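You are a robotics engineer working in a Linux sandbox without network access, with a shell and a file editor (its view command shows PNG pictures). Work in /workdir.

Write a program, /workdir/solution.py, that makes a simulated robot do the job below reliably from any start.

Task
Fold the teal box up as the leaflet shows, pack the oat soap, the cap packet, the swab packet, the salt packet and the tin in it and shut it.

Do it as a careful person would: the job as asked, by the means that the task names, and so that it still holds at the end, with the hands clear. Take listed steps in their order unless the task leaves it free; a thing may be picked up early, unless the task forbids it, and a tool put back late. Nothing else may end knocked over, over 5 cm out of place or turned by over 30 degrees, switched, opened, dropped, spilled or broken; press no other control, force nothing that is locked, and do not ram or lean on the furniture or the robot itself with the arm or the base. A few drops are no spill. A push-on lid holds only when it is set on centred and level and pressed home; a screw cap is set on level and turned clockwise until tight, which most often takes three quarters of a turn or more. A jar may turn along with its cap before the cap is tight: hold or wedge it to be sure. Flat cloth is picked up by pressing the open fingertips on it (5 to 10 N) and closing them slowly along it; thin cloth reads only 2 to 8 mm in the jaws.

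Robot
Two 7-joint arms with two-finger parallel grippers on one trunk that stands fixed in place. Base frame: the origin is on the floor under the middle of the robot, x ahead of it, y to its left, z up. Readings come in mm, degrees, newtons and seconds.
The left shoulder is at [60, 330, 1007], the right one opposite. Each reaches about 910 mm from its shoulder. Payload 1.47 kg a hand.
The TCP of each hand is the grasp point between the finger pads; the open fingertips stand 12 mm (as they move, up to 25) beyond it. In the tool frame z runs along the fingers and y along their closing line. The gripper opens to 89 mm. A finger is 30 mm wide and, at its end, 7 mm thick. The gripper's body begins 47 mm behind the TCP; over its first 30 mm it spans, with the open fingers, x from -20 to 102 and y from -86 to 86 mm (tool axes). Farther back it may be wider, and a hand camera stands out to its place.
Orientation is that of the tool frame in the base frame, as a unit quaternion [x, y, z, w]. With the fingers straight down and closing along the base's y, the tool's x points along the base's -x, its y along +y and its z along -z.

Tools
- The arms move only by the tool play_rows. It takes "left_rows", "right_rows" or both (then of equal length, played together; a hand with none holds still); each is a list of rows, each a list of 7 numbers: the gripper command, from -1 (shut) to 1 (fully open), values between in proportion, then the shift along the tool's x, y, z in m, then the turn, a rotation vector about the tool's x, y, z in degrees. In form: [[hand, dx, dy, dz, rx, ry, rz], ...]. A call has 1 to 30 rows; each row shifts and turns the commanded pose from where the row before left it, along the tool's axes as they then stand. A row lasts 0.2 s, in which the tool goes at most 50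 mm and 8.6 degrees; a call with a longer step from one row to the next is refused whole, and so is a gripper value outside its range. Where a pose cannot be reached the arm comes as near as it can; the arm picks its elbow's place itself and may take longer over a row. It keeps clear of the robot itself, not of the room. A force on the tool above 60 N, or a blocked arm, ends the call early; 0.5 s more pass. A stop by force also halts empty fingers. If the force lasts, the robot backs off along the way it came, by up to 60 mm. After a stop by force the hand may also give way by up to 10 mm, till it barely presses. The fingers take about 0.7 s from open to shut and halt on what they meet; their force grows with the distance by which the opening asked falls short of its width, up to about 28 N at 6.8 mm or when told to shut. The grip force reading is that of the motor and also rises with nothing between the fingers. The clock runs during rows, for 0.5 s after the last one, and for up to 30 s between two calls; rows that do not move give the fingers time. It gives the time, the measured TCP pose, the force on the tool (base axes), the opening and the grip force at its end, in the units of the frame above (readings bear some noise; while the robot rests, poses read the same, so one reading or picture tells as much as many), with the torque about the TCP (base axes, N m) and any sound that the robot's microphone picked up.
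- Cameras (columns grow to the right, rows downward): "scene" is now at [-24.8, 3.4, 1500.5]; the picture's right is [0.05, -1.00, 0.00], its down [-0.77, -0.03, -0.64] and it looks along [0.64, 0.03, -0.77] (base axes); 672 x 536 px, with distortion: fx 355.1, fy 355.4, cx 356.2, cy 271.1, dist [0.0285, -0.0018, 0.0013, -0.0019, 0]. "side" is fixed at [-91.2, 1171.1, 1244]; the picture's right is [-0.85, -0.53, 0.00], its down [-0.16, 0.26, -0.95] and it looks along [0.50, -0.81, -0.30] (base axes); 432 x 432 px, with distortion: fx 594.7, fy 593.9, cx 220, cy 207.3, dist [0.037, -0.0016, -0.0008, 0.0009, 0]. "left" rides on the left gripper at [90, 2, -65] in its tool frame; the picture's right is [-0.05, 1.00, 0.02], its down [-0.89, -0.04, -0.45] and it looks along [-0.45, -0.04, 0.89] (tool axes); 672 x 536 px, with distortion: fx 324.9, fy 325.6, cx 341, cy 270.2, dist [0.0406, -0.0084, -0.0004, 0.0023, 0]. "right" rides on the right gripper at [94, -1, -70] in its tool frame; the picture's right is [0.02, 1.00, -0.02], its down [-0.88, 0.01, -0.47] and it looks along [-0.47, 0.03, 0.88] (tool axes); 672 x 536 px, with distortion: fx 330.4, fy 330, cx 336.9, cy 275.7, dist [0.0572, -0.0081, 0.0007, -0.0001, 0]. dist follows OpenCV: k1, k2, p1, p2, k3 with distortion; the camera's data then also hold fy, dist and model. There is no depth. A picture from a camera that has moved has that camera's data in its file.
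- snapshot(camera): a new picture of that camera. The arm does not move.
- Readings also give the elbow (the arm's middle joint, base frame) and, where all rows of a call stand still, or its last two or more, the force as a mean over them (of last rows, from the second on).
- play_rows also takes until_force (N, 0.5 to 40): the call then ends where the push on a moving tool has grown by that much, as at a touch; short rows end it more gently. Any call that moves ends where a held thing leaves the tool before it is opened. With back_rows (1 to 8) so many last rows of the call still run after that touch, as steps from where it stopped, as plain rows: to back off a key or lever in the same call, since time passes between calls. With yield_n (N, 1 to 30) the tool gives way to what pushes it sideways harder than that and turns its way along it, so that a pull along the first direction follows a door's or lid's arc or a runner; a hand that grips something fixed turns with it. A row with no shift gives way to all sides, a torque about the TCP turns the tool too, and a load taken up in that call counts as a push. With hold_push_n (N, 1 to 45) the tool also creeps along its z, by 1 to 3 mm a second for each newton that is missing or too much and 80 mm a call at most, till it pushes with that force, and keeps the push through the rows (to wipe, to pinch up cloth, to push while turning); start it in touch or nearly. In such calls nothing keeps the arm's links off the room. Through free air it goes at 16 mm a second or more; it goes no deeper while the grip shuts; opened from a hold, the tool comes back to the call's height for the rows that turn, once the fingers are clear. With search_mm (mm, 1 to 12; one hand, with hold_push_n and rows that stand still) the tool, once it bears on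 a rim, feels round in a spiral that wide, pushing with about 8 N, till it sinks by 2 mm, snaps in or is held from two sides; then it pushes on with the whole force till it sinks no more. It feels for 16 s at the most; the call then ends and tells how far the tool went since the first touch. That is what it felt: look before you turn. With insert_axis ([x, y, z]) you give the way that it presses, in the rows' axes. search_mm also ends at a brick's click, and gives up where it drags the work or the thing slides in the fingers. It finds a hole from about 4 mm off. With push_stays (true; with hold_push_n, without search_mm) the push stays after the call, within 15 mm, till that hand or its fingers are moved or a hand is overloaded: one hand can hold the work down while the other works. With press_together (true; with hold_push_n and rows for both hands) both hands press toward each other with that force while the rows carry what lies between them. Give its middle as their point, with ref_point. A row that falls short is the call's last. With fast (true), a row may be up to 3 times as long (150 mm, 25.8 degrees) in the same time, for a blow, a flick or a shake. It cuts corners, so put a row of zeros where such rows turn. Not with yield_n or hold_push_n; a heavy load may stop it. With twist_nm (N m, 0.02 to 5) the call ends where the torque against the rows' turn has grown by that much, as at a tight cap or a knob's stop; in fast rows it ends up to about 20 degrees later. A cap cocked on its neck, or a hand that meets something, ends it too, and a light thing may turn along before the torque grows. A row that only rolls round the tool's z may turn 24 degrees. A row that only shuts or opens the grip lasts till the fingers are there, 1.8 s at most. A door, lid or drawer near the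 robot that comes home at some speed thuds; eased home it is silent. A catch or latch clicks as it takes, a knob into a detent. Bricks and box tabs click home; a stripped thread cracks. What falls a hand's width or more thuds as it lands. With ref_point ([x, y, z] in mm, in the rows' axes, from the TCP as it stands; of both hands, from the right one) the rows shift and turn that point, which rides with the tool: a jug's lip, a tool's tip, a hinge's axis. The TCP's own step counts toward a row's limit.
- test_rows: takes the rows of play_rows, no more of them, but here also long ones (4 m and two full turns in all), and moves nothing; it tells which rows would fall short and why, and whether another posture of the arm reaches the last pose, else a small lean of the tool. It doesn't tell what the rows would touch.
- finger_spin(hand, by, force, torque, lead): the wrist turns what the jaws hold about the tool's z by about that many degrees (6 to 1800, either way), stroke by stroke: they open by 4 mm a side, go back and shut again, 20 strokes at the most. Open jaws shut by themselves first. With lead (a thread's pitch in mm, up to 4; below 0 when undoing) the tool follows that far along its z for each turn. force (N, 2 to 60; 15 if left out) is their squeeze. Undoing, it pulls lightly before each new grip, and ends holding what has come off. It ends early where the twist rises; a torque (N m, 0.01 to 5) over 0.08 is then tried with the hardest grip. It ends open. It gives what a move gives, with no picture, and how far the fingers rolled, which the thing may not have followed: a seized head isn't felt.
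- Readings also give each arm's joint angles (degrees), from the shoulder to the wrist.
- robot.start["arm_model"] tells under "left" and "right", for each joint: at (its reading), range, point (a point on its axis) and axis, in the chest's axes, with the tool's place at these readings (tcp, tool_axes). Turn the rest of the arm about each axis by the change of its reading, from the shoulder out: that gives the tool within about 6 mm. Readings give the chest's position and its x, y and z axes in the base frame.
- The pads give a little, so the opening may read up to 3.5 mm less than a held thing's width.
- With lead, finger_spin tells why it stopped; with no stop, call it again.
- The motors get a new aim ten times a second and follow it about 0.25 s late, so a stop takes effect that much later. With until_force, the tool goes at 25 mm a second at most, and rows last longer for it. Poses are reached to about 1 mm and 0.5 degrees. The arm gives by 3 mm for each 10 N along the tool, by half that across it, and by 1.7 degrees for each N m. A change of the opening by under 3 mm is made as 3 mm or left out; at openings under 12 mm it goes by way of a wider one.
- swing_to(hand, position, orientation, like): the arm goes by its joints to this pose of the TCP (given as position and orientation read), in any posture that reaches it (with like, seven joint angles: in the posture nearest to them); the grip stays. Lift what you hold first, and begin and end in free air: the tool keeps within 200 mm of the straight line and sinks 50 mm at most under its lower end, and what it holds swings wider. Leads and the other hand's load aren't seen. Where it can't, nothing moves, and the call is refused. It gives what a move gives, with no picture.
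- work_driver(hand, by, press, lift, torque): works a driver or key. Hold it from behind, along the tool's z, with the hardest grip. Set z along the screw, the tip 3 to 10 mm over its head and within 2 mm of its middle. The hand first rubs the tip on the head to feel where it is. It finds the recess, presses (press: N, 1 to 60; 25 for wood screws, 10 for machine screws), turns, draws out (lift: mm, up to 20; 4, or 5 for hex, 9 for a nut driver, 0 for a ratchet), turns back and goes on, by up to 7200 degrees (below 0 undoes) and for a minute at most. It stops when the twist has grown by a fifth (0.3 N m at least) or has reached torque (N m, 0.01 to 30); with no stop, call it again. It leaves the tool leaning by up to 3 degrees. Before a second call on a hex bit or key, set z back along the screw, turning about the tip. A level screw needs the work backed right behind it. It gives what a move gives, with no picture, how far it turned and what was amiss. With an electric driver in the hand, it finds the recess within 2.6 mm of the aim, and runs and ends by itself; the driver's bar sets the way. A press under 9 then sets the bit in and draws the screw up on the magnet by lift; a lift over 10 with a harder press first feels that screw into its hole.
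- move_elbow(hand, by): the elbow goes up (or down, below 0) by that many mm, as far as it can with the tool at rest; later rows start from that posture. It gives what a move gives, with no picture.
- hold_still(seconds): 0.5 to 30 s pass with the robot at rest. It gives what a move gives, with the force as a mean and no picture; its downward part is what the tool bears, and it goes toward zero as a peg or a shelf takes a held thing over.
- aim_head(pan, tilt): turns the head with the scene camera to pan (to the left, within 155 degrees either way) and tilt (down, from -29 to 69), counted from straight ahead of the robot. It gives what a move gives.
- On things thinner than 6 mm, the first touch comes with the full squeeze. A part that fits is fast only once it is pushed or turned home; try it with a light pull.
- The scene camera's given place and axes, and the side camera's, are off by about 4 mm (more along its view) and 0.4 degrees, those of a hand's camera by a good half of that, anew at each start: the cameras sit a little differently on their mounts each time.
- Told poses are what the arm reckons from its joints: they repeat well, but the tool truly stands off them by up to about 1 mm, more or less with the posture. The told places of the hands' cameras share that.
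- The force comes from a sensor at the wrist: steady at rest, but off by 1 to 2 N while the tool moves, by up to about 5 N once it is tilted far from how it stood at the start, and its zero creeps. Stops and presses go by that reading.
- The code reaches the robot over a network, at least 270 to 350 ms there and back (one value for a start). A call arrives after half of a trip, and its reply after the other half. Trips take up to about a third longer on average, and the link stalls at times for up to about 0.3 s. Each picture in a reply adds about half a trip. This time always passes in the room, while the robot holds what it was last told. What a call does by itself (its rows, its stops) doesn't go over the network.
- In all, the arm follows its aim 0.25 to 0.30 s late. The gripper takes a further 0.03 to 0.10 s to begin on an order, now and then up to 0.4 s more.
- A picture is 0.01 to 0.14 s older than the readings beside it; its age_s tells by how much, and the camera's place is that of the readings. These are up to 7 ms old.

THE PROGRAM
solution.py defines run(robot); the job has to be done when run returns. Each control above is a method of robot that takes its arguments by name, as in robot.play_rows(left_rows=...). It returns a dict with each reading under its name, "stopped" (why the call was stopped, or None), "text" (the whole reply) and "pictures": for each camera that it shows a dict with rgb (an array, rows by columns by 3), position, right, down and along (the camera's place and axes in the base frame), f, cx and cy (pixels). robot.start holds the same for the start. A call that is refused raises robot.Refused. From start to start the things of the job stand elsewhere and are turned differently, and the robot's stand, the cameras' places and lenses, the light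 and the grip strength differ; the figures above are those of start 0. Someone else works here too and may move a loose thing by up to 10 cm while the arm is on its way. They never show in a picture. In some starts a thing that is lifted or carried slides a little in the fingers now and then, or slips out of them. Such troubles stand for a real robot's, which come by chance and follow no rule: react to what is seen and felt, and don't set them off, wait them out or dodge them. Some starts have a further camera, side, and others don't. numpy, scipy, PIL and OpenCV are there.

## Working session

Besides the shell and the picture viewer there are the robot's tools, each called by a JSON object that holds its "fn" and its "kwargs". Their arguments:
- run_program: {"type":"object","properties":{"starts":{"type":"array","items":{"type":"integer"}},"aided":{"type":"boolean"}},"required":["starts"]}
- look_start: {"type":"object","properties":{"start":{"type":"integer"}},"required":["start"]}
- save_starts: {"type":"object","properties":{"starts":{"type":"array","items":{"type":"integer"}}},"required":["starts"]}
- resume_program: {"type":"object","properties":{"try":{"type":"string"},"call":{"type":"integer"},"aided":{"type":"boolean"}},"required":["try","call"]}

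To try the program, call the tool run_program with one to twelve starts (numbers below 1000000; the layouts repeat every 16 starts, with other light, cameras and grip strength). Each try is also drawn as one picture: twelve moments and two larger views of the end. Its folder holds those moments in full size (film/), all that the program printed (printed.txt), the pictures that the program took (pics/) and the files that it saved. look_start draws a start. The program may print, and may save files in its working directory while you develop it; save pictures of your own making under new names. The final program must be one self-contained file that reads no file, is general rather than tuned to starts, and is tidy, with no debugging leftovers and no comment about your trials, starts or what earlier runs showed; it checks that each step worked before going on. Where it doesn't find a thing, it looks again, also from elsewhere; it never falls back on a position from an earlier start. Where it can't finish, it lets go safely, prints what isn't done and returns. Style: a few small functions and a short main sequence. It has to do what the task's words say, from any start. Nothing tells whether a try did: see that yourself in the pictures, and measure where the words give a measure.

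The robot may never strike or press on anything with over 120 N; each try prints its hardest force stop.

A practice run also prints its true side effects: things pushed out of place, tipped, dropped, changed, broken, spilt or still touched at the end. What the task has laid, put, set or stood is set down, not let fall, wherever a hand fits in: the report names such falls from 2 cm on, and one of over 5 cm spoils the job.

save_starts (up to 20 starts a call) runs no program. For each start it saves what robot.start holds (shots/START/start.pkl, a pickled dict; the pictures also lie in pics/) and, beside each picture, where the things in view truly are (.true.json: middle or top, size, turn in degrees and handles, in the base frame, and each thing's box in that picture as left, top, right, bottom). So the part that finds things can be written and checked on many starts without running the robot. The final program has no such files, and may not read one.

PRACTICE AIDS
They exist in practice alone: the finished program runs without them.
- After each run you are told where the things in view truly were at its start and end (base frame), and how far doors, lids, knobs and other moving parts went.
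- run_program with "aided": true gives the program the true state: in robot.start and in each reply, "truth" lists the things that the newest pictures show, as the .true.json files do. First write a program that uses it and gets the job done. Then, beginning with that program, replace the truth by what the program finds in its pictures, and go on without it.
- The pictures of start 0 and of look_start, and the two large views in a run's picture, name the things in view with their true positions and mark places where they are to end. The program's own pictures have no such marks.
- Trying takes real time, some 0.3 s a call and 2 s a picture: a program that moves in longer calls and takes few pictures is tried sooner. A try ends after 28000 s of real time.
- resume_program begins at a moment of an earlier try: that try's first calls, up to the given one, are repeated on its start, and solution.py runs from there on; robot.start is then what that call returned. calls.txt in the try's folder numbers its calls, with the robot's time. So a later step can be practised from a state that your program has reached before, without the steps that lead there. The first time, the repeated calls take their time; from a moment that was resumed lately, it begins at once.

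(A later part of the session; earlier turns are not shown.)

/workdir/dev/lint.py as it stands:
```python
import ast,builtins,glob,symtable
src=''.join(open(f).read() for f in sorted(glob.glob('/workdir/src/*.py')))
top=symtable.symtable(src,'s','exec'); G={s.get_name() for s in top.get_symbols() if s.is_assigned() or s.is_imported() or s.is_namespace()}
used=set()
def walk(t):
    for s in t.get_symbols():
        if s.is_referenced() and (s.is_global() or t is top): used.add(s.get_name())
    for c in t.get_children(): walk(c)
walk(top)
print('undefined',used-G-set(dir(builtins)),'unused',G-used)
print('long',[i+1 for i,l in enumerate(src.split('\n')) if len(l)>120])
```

```bash
cd /workdir && ./build.sh dev; python3 dev/lint.py; wc -l src/*.py; cat build.sh
```

```text
1441 solution.py
undefined set() unused {'run', 'mirrored'}
long []
  263 src/1_core.py
  148 src/2_vision.py
  181 src/3_box.py
  101 src/4_table.py
  323 src/5_fold.py
  252 src/6_pack.py
   99 src/7_main.py
 1367 total
#!/bin/bash
# build.sh [dev]
cd /workdir; cat src/*.py ${1:+dev/shim.py} > solution.py; python3 -m py_compile solution.py && wc -l solution.py
```

```bash
cd /workdir && cat src/1_core.py src/2_vision.py src/3_box.py
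```

```text
"""Fold the teal box, pack the five things in it and shut it.

Lengths are in mm, angles in degrees and forces in newtons. The box frame has its
origin in the middle of the box's floor, x pointing away from the robot and y towards
the lid. One hand pins the card while the other folds it: the "front" hand works at the
front wall's end of the blank, the "rear" hand at the lid's end.
"""
from collections import namedtuple
from contextlib import suppress
from functools import cache, partial
from itertools import product

import cv2
import numpy as np
from scipy.ndimage import maximum_filter1d
from scipy.optimize import least_squares, linear_sum_assignment
from scipy.spatial import KDTree
from scipy.spatial.transform import Rotation as Rot

TRIES = 5


class Trouble(Exception):
    """A step did not work out."""


def vec(*values):
    return np.array(values, float)


def ray(angle):
    return vec(np.cos(np.radians(angle)), np.sin(np.radians(angle)))


def bearing(v):
    return float(np.degrees(np.arctan2(v[1], v[0])))


def nearest(angle, to, period=360):
    return to + (angle - to + period / 2) % period - period / 2


def spin(axis, angle):
    return Rot.from_rotvec(np.multiply(axis, angle), degrees=True)


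def steps(start, end, size):
    return np.linspace(start, end, 2 + int(abs(end - start) / size))


def blend(keys, count):
    """Rows of numbers that lead through the keys in so many steps each."""
    return [row for a, b in zip(keys, keys[1:]) for row in np.linspace(a, b, count + 1)[1:]]


# ---------------------------------------------------------------- arms

UP = vec(0, 0, 1)
TIP = vec(0, 0, 24.3)       # middle of the shut fingers' end, in the tool frame
TOE = vec(15, 0, 24.3)      # its edge on the camera's side
HEEL = vec(-15, 0, 24.3)    # its other edge
LENS = vec(92, 0, -67)
LENS_TILT = 27
CLEAR_HEIGHT = 1000         # above everything but the leaflet
FAST, SLOW = 45, 11         # mm a row, in free air and near things

# The tool, turned by `turn`, has its point `at` on `point`; it gets there at `pace`.
Pose = namedtuple('Pose', 'point turn at gap pace', defaults=(TIP, 0, SLOW))


def tool(heading, lean=0, towards=0):
    """Fingers down, the camera on the side `heading`, the wrist leaning `towards`."""
    return spin(vec(*ray(towards + 90), 0), lean) * spin(UP, heading) * spin((1, 0, 0), 180)


def lean_and_heading(turn):
    shaft = -turn.apply(UP)
    lean = vec(*ray(bearing(shaft) + 90), 0) * np.degrees(np.arccos(np.clip(shaft[2], -1, 1)))
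    return lean, bearing((spin(lean, -1) * turn).apply((1, 0, 0)))


def finger_length(gap):
    return float(np.interp(gap, (0, 11, 22, 44, 67, 89), (24.3, 25.1, 24.9, 23.3, 19.2, 12)))


class Arm:
    """One arm, with the pose that it was last told to take."""

    def __init__(self, rig, name):
        self.rig, self.name = rig, name
        self.side = 1 if name == 'left' else -1
        self.shoulder = vec(60, 330 * self.side, 1007)
        self.gap = self.read('finger_gap')
        self.sync()

    def read(self, key):
        return self.rig.reply[f'{self.name}_{key}']

    def force(self):
        return vec(*self.read('force'))

    def where(self, at=TIP):
        return self.read('position') + Rot.from_quat(self.read('orientation')).apply(at)

    def sync(self):
        self.tcp, self.turn = vec(*self.read('position')), Rot.from_quat(self.read('orientation'))

    def stretch(self, tcp, turn):
        """Distance from the shoulder to the wrist's bending joint."""
        offset = turn.inv().apply(tcp - self.shoulder) - 247 * UP
        return np.hypot(np.hypot(*offset[:2]) - 76, offset[2])

    def can_turn_to(self, pose):
        roll = lean_and_heading(pose.turn)[1] - bearing(pose.point - self.shoulder)
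        return abs(nearest(roll + 10 * self.side, 0)) < 160

    def resolve(self, pose):
        """TCP and turn for a pose, leaning towards the shoulder where the reach needs it."""
        axis = vec(*ray(bearing(pose.point - self.shoulder) - 90), 0)
        for lean in np.arange(0, 45, .5):
            turn = spin(axis, lean) * pose.turn
            tcp = pose.point - turn.apply(pose.at)
            if self.stretch(tcp, turn) < 637:
                break
        return tcp, turn

    def route(self, poses):
        """The poses, filled in to one (tcp, turn, gap) a row."""
        forearm = self.where(-247 * UP) - self.read('elbow')
        tcp, (lean, heading) = self.tcp, lean_and_heading(self.turn)
        heading = nearest(heading, bearing(forearm) + self.side * self.read('joint angles')[6])
        route = []
        for pose in poses:
            goal, turn = self.resolve(pose)
            to_lean, to_heading = lean_and_heading(turn)
            to_heading = nearest(to_heading, heading)
            if abs(to_heading - heading) > 40:    # go round the way that the wrist allows
                to_heading = nearest(to_heading, bearing(goal - self.shoulder) - 10 * self.side)
            swing = np.hypot(np.linalg.norm(to_lean - lean), to_heading - heading)
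            count = int(max(np.linalg.norm(goal - tcp) / pose.pace, swing / 7.2)) + 1
            for f in np.arange(1, count + 1) / count:
                turn = spin(lean + f * (to_lean - lean), 1) * tool(heading + f * (to_heading - heading))
                route.append((tcp + f * (goal - tcp), turn, pose.gap))
            tcp, lean, heading = goal, to_lean, to_heading
        return route

    def row(self, tcp, turn, gap):
        shift = self.turn.inv().apply(tcp - self.tcp) / 1000
        roll = (self.turn.inv() * turn).as_rotvec(degrees=True)
        self.tcp, self.turn, self.gap = tcp, turn, gap
        return [float(v) for v in (np.clip(gap / 44.4 - 1, -1, 1), *shift, *roll)]

    def moved(self, shift=0, **changes):
        """The present pose, shifted."""
        return Pose(self.tcp + shift, self.turn, 0 * UP, self.gap)._replace(**changes)

    def follow(self, *poses, **options):
        return self.rig.follow({self: poses}, **options)

    def feel_to(self, *poses):
        """Go through poses gently; nothing ought to be in the way."""
        if self.follow(*poses, until_force=5):
            raise Trouble('the fingers met something on their way')

    def give(self, force):
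        """How far the arm yields to a force on the tool."""
        out = self.tcp - self.shoulder
        span, axes = np.hypot(*out[:2]), spin(UP, bearing(out))
        compliance = vec((550, 0, .48 * span), (0, 1.65 * span, 0), (.48 * span, 0, 1.13 * span))
        return axes.apply(compliance @ axes.inv().apply(force) / 1000)

    def eased(self, share=1):
        """The pose in which the push on the tool is gone, or more than that."""
        return self.moved(self.give(share * self.force()), pace=6)

    def bear(self, force, dwell=0):
        """Shift the aim by as much as brings the force on the tool to this one."""
        self.follow(self.moved(-self.give(force - self.force()), pace=3.5), dwell=dwell)

    def press(self, newtons):
        """Bear down on what is under the fingers."""
        for _ in range(4):
            self.bear(newtons * UP)
            if self.force()[2] > .8 * newtons:
                return
        raise Trouble('the fingers found nothing to press on')

    def rise(self, height):
        """Ease off whatever the fingers press on, then go straight up to a height."""
        rise = height - self.where()[2]
        if rise > 20:
            eased = self.give(1.2 * self.force()) * (np.linalg.norm(self.force()) > 5)
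            self.follow(*[self.moved(eased + up * UP, pace=pace) for up, pace in ((0, 6), (10, SLOW), (rise, FAST))])

    def settle(self, pose):
        """Go to a pose in free air by the joints, with the elbow up."""
        tcp, turn = self.resolve(pose)
        out = bearing(tcp - self.shoulder)
        roll = nearest(lean_and_heading(turn)[1] - out, -10 * self.side)
        self.rig.reply = self.rig.robot.swing_to(
            hand=self.name, position=tcp.tolist(), orientation=turn.as_quat().tolist(),
            like=[-self.side * out, 0, 0, 115, 0, 65, self.side * roll])
        self.rig.wait()
        self.sync()

    def park(self):
        rest = Pose(vec(330, 560 * self.side, 1050), tool(0))
        if np.linalg.norm(self.where() - rest.point) > 5:
            self.settle(rest)

    def withdraw(self):
        """Let go of the card and take the hand aside."""
        if self.where()[2] < CLEAR_HEIGHT - 100:
            self.follow(self.eased())
            self.follow(self.moved(gap=max(self.gap, 16)), dwell=.6)
        self.rise(CLEAR_HEIGHT)
        self.park()


class Rig:
    """The robot, with its latest readings."""

    def __init__(self, robot):
        self.robot = robot
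        self.wait()
        self.arms = self.left, self.right = Arm(self, 'left'), Arm(self, 'right')
        self.clicks = 0
        self.camera_errors = {name: np.zeros(7) for name in ('left', 'right', 'scene')}

    def wait(self, seconds=.5):
        self.reply = self.robot.hold_still(seconds=seconds)

    def follow(self, plans, dwell=0, **options):
        """Lead arms through their poses together. Tells whether a wanted touch ended it."""
        routes = {arm: arm.route(poses) for arm, poses in plans.items()}
        count = max(map(len, routes.values())) + int(dwell * 5)
        for first in range(0, count, 30):
            part = range(first, min(count, first + 30))
            rows = {f'{arm.name}_rows': [arm.row(*route[min(i, len(route) - 1)]) for i in part]
                    for arm, route in routes.items()}
            self.reply = self.robot.play_rows(**rows, **options)
            self.clicks += self.reply['text'].count('click')
            stop = self.reply['stopped']
            if stop or 'out of reach' in self.reply['text']:
                short = max(np.linalg.norm(arm.tcp - arm.read('position')) for arm in routes)
                for arm in self.arms if stop else routes:
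                    arm.sync()
                if stop and 'until_force' in options:
                    return True
                if stop or short > 8:
                    raise Trouble(stop or 'a pose is out of reach')
        return False

    def withdraw(self):
        lower, higher = sorted(self.arms, key=lambda arm: arm.tcp[2])
        with suppress(Trouble, self.robot.Refused):    # the other arm may be in its way
            higher.withdraw()
        lower.withdraw()
        higher.withdraw()

    def look(self, camera):
        picture = self.robot.snapshot(camera=camera)['pictures'][camera]
        return View(picture, self.camera_errors[camera])


# ---------------------------------------------------------------- cameras


class Frame(namedtuple('Frame', 'origin yaw flip', defaults=(0, 1))):
    """A level frame; with flip -1 its y axis is mirrored."""

    @property
    def axes(self):
        return spin(UP, self.yaw).as_matrix() * (1, self.flip, 1)

    def world(self, points):
        return self.origin + np.asarray(points, float) @ self.axes.T

    def local(self, points):
        return (points - self.origin) @ self.axes

    def moved(self, shift, turn=0):
        return Frame(self.world(shift), self.yaw + self.flip * turn, self.flip)

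    def pose(self, point, turn, at=TIP, gap=0, pace=SLOW):
        mirror = (1, self.flip, 1)
        return Pose(self.world(point), Rot.from_matrix(self.axes @ turn.as_matrix() * mirror), at * mirror, gap, pace)

    def grid(self, xs, ys):
        return self.world(np.stack(np.meshgrid(xs, ys, 0, indexing='ij'), -1)[:, :, 0])


class View:
    """A picture, and its camera corrected by an error: shift, turn and zoom."""

    def __init__(self, picture, error):
        self.picture, self.error = picture, error
        self.rgb = cv2.GaussianBlur(picture['rgb'].astype(np.float32), (0, 0), .7)
        red, green, blue = cv2.split(self.rgb + 1)
        self.tint = np.dstack([red - blue, 2 * green - red - blue]) / (red + green + blue)[..., None]

    def lines(self):
        """The edges in the picture, as vectors of their strength and twice their direction."""
        light = np.log(self.rgb + 20)
        runs = cv2.Sobel(light, -1, 0, 1) - 1j * cv2.Sobel(light, -1, 1, 0)
        strength = np.linalg.norm(runs, axis=2) + 1e-6
        lines = np.pad(((runs ** 2).sum(2) * np.tanh(2 * strength) / strength ** 2)[4:-4, 4:-4], 4)
        return np.dstack([lines.real, lines.imag])

    def edges(self):
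        return np.linalg.norm(self.lines(), axis=2)

    def project(self, points):
        camera = self.picture
        axes = spin(self.error[3:6], 1).as_matrix() @ vec(camera['right'], camera['down'], camera['along'])
        seen = (points - camera['position']) @ axes.T + self.error[:3]
        flat = seen[..., :2] / np.maximum(seen[..., 2:], 1)
        k1, k2, p1, p2, _ = camera['dist']
        square = np.minimum((flat ** 2).sum(-1, keepdims=True), 3)
        scale = 1 + self.error[6] + k1 * square + k2 * square ** 2 + 2 * np.clip(flat, -2, 2) @ vec([p2], [p1])
        return (flat * scale + square * (p2, p1)) * (camera['f'], camera['fy']) + (camera['cx'], camera['cy'])

    def sample(self, image, points):
        return pick(image, self.project(points))

    def along(self, lines, points, runs):
        """How strongly the lines at these points run in these directions."""
        run = np.angle((self.project(points + runs) - self.project(points)) @ (1, 1j))
        return (self.sample(lines, points) @ (1, 1j) / np.exp(2j * run)).real

    def cover(self, faces):
        """The part of the picture that these faces take up."""
        mask = np.zeros(self.rgb.shape[:2], np.float32)
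        for face in faces:
            cv2.fillPoly(mask, [np.int32(np.clip(self.project(face), -5000, 5000) * 16)], 1, shift=4)
        return mask


def pick(image, pixels):
    return cv2.remap(image, np.float32(np.clip(pixels, -9, 9999)), None, cv2.INTER_LINEAR,
                     borderMode=cv2.BORDER_REPLICATE)


def rim(faces, spacing):
    """Points along the faces' edges, and the edges' directions there."""
    edges = [(a, b - a) for face in faces for a, b in zip(face, np.roll(face, -1, 0))]
    marks = [(a + f * run, run / np.linalg.norm(run)) for a, run in edges
             for f in steps(0, 1, spacing / np.linalg.norm(run))[1:-1]]
    return np.swapaxes(marks, 0, 1)


def match(plan, cell, faces, yaws, border):
    """Per cell of a top view: how well the faces stand out there, and at which yaw."""
    half = int((np.linalg.norm(np.vstack(faces), axis=1).max() + border) / cell) + 1
    scores = []
    for yaw in yaws:
        inside = np.zeros((2 * half + 1,) * 2, np.uint8)
        for face in faces:
            corners = spin(UP, yaw).apply(face)[:, 1::-1] / cell + half
            cv2.fillPoly(inside, [np.int32(corners * 16)], 1, shift=4)
        around = (cv2.distanceTransform(1 - inside, cv2.DIST_L2, 3) * cell <= border) - inside
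        scores.append(cv2.filter2D(plan, -1, inside / inside.sum() - around / around.sum()))
    return np.max(scores, 0), np.asarray(yaws)[np.argmax(scores, 0)]


def best(scores):
    return np.unravel_index(np.argmax(scores), np.shape(scores))


def trace(view, image, frame, faces, reach):
    """Points of the faces' silhouette, its normals, and where the image falls off along them."""
    points, runs = rim(faces, 4)
    pixels = view.project(frame.world(points))
    normals = (view.project(frame.world(points + runs)) - pixels) @ vec((0, 1), (-1, 0))
    normals /= np.linalg.norm(normals, axis=1, keepdims=True) + 1e-9
    offsets = np.arange(-reach - 2, reach + 2.1, .25)
    cover = pick(view.cover(map(frame.world, faces)), pixels[:, None] + normals[:, None] * vec([-2.5], [2.5]))
    facing = cover[:, 0] - cover[:, 1]
    normals *= np.sign(facing)[:, None]
    profile = pick(image, pixels[:, None] + normals[:, None] * offsets[:, None])
    falls = profile[:, :-12] - profile[:, 12:] + profile[:, 4:-8] - profile[:, 8:-4]
    found = offsets[6:-6][falls.argmax(1)]
    good = (abs(facing) > .9) & (abs(found) < reach) & np.all((pixels > 4) & (pixels < vec(*image.shape[::-1]) - 5), 1)
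    good &= falls.max(1) > .3 * np.percentile(image, 99.5)
    return points[good], normals[good], (pixels + found[:, None] * normals)[good]


def misfits(views, traces, frame):
    return np.concatenate([((view.project(frame.world(points)) - found) * normals).sum(1)
                           for view, (points, normals, found) in zip(views, traces)])


def align(views, images, frame, faces, errors=(), find_height=False):
    """The frame in which the faces fit the views, and how many rim points agree.

    The camera errors that are given are adjusted along with it.
    """
    def apply(guess):
        for error, share in zip(errors, guess[4:].reshape(-1, 7)):
            error[:] = share * (2.5, 2.5, 2.5, .25, .25, .25, .007)
        return frame.moved(guess[:3] * (1, 1, find_height), guess[3])

    def residuals(guess):
        return np.r_[np.arctan(misfits(views, traces, apply(guess))), .05 * guess[:4], 2 * guess[4:]]

    guess = np.zeros(4 + 7 * len(errors))
    for reach in 16, 8, 4, 2.5:
        traces = [trace(view, image, frame, faces, reach) for view, image in zip(views, images)]
        guess = least_squares(residuals, np.r_[0, 0, 0, 0, guess[4:]], method='lm', ftol=1e-5).x
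        frame = apply(guess)
    return frame, int((abs(misfits(views, traces, frame)) < 1.5).sum())


# ---------------------------------------------------------------- the box

CARD = 1.6
DESK_HEIGHT = 750           # only where the search begins
Panel = namedtuple('Panel', 'parent hinge out length corners')


def panel(parent, hinge, out, *profile):
    """A panel of the flat blank; its profile is (depth, from, to) from the hinge outward."""
    frame = Frame(vec(*hinge, 0), out)
    corners = [(depth, start, 0) for depth, start, _ in profile] + [(depth, end, 0) for depth, _, end in profile[::-1]]
    return Panel(parent, frame.origin, out, profile[-1][0], frame.world(corners))


def mirrored(right, parent):
    return Panel(parent, right.hinge * (-1, 1, 1), 180 - right.out, right.length, right.corners * (-1, 1, 1))


PANELS = {
    'floor': panel(None, (0, -88.3), 90, (0, -83.4, 83.4), (174.3, -83.4, 83.4)),
    'far side': panel('floor', (83.4, 0), 0, (0, -85.8, 83.6), (53.1, -85.8, 83.6)),
    'far front ear': panel('far side', (83.4, -85.8), -90, (0, 1, 52.4), (38, 1, 52.4), (58.5, 1, 42)),
    'far back ear': panel('far side', (83.4, 83.6), 90, (0, -52.4, -1), (38, -52.4, -1), (58.5, -42, -1)),
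    'front wall': panel('floor', (0, -88.3), -90, (0, -83.4, 83.4), (54, -83.4, 83.4)),
    'wall top': panel('front wall', (0, -142.3), -90, (0, -80.3, 80.3), (4.9, -80.3, 80.3)),
    'inner wall': panel('wall top', (0, -147.2), -90, (0, -80.3, 80.3), (51.5, -78, 78)),
    'back wall': panel('floor', (0, 86), 90, (0, -83.4, 83.4), (54.1, -83.4, 83.4)),
    'lid': panel('back wall', (0, 140.1), 90, (0, -80.3, 80.3), (166.7, -80.3, 80.3)),
    'far wing': panel('lid', (80.3, 0), 0, (0, 146, 301.5), (10, 148, 298), (19, 153, 295), (30, 167, 291),
                      (46.2, 197, 285.5)),
    'flap': panel('lid', (0, 306.8), 90, (0, -75, 75), (46.2, -64, 64)),
}
PANELS.update({name.replace('far', 'near'): mirrored(far, far.parent.replace('far', 'near'))
               for name, far in PANELS.items() if 'far' in name})


def creases(name):
    """The panels whose creases lie between a panel and the floor."""
    return [] if name == 'floor' else [name, *creases(PANELS[name].parent)]


def box_faces(angles, names=PANELS):
    """The corners of the panels, with the creases at these angles."""
    faces = []
    for name in names:
        face = PANELS[name].corners
        for hinged in creases(name):
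            part = PANELS[hinged]
            face = part.hinge + spin(vec(*ray(part.out - 90), 0), angles.get(hinged, 0)).apply(face - part.hinge)
        faces.append(face)
    return faces


def tealness(view):
    teal = view.rgb @ np.float32((-1, .6, .4))
    return np.clip(teal + 15, 0, None) / (np.percentile(teal, 99) + 16)


def find_box(view, frame, angles, turn):
    """The rough place of the box, anywhere on the table, from a single view."""
    grid = Frame(frame.origin * UP).grid(np.arange(100, 1100, 6), np.arange(-700, 700, 6))
    for _ in range(2):    # what stands up looks different once the box has moved
        lens = view.picture['position'] - frame.origin
        faces = [frame.world(face) - frame.origin for face in box_faces(angles)]
        shadows = [lens + (face - lens) * lens[2] / (lens[2] - face[:, 2:]) for face in faces]
        scores, turns = match(view.sample(tealness(view), grid), 6, shadows, range(-turn, turn, 3), 25)
        spot = best(scores)
        frame = Frame(grid[spot], nearest(frame.yaw + turns[spot], 0), frame.flip)
    if scores[spot] < .35:
        raise Trouble('the box is not in view')
    return frame


def likeness(view, shapes):
    """For each list of faces: how well the view shows their edges, with teal inside."""
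    lines, scores = cv2.GaussianBlur(view.lines(), (0, 0), 1.2), []
    for faces in shapes:
        inside = view.sample(view.rgb, rim([.85 * face + .15 * face.mean(0) for face in faces], 5)[:1])
        scores.append(view.along(lines, *rim(faces, 3)[:, None]).mean() - np.mean(inside @ (1, -.7, 0) > 15))
    return vec(*scores)


def overflow(views, frame, faces):
    """The teal just outside the faces' silhouette, as a share of that just inside."""
    outer = inner = 1
    for view in views:
        cover, teal = view.cover(map(frame.world, faces)), tealness(view) > .6
        beyond, within = (cv2.distanceTransform(np.uint8(cover == side), cv2.DIST_L2, 3)[teal] for side in (0, 1))
        outer, inner = outer + np.sum((3 < beyond) & (beyond < 12)), inner + np.sum((0 < within) & (within < 9))
    return outer / inner


class Box:
    """The box on the table: its frame, the angles of its creases and the hands' roles."""

    def __init__(self, rig, site, frame):
        self.rig, self.site, self.frame = rig, site, frame
        self.rear, self.front = rig.arms[::frame.flip]
        self.angles, self.overfold = dict.fromkeys(PANELS, 0), dict.fromkeys(PANELS, 0)
        self.packed = {}    # the things in it, in its own frame
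        self.misfit = .2    # how far the views may differ from this model

    def pose(self, *details, **more):
        return self.frame.pose(*details, **more)

    def locate(self, leeway=np.inf, slack=0):
        """Fit the frame to what the cameras show now."""
        cameras = [arm.name for arm in self.rig.arms if self.frame.local(arm.where(LENS))[2] > 75]
        views, faces = [*map(self.rig.look, ['scene', *cameras])], box_faces(self.angles)
        frame, agreeing = align(views, [*map(tealness, views)], self.frame, faces)
        if (overflow(views, frame, faces) > self.misfit + slack
                or agreeing < 120 or np.linalg.norm(frame.origin - self.frame.origin) > leeway):
            raise Trouble('the box is not as expected')
        self.frame = frame
        return views

    def overlook(self, slack=0):
        """Locate the box with both hands looking in from above its ends."""
        for arm in self.front, self.rear:
            with suppress(self.rig.robot.Refused):
                self.stand_by(arm, 0, 215)
        return self.locate(slack=slack)

    def search(self, name):
        """After a mishap, find the box anew, and the angles of the panel that was in work."""
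        self.rig.withdraw()
        self.misfit += .07
        self.frame = find_box(self.rig.look('scene'), self.frame, self.angles, 39)
        views = self.overlook(np.inf)
        for hinged in creases(name if name in PANELS else 'back wall')[::-1]:
            self.measure(hinged, views)
        self.locate(slack=.15)

    def measure(self, name, views):
        """The angle of a panel's crease that fits the views best."""
        moving = [other for other in PANELS if other == name or name in creases(other) and self.angles[other] > -10]
        angles = np.arange(-30, 109, 1.5)
        shapes = [[*map(self.frame.world, box_faces({**self.angles, name: angle}, moving))] for angle in angles]
        self.angles[name] = angles[np.argmax(sum(likeness(view, shapes) for view in views))]
        return self.angles[name]

    def check(self, arm, name, wanted, slack=10):
        """Look at a fold from two heights; if it is short, the next try folds it further."""
        views = []
        for height in 110, 170:
            self.lift(arm, height)
            views.append(self.rig.look(arm.name))
        if 'side' in PANELS[name].parent:    # an ear pulls its side outward
            self.measure(PANELS[name].parent, views)
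        lack = wanted - self.measure(name, views)
        if lack > slack:
            self.overfold[name] += 5 * (lack < 30)
            raise Trouble(f'the {name} sprang back too far')

    def lift(self, arm, height=110):
        arm.rise(self.frame.origin[2] + height)

    def stand_by(self, arm, heading=None, distance=330):
        """Take a hand back to its own end of the box."""
        end = 1 if arm is self.rear else -1
        rest = self.pose((0, 75 + distance * end, 240), tool(90 * end if heading is None else heading))
        if self.frame.local(arm.where())[2] < 200:
            self.lift(arm, 130)
            arm.follow(arm.moved(rest.point - arm.where(), pace=FAST))
        arm.settle(rest)

    def visit(self, arm, pose, height=110):
        """Come down to a pose from above."""
        self.lift(arm, height)
        arm.follow(*[pose._replace(point=vec(*pose.point[:2], self.frame.origin[2] + level), pace=FAST)
                     for level in (height, height - 30)])
        arm.feel_to(pose)

    def pin(self, arm, x, y, lean=28):
        """Hold the card down with shut fingers, leaning away from the other hand."""
        away = 90 if arm is self.rear else -90
        self.visit(arm, self.pose((x, y, 8), tool(away, lean, away), TOE))
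        arm.press(32)
        self.locate(10)
```

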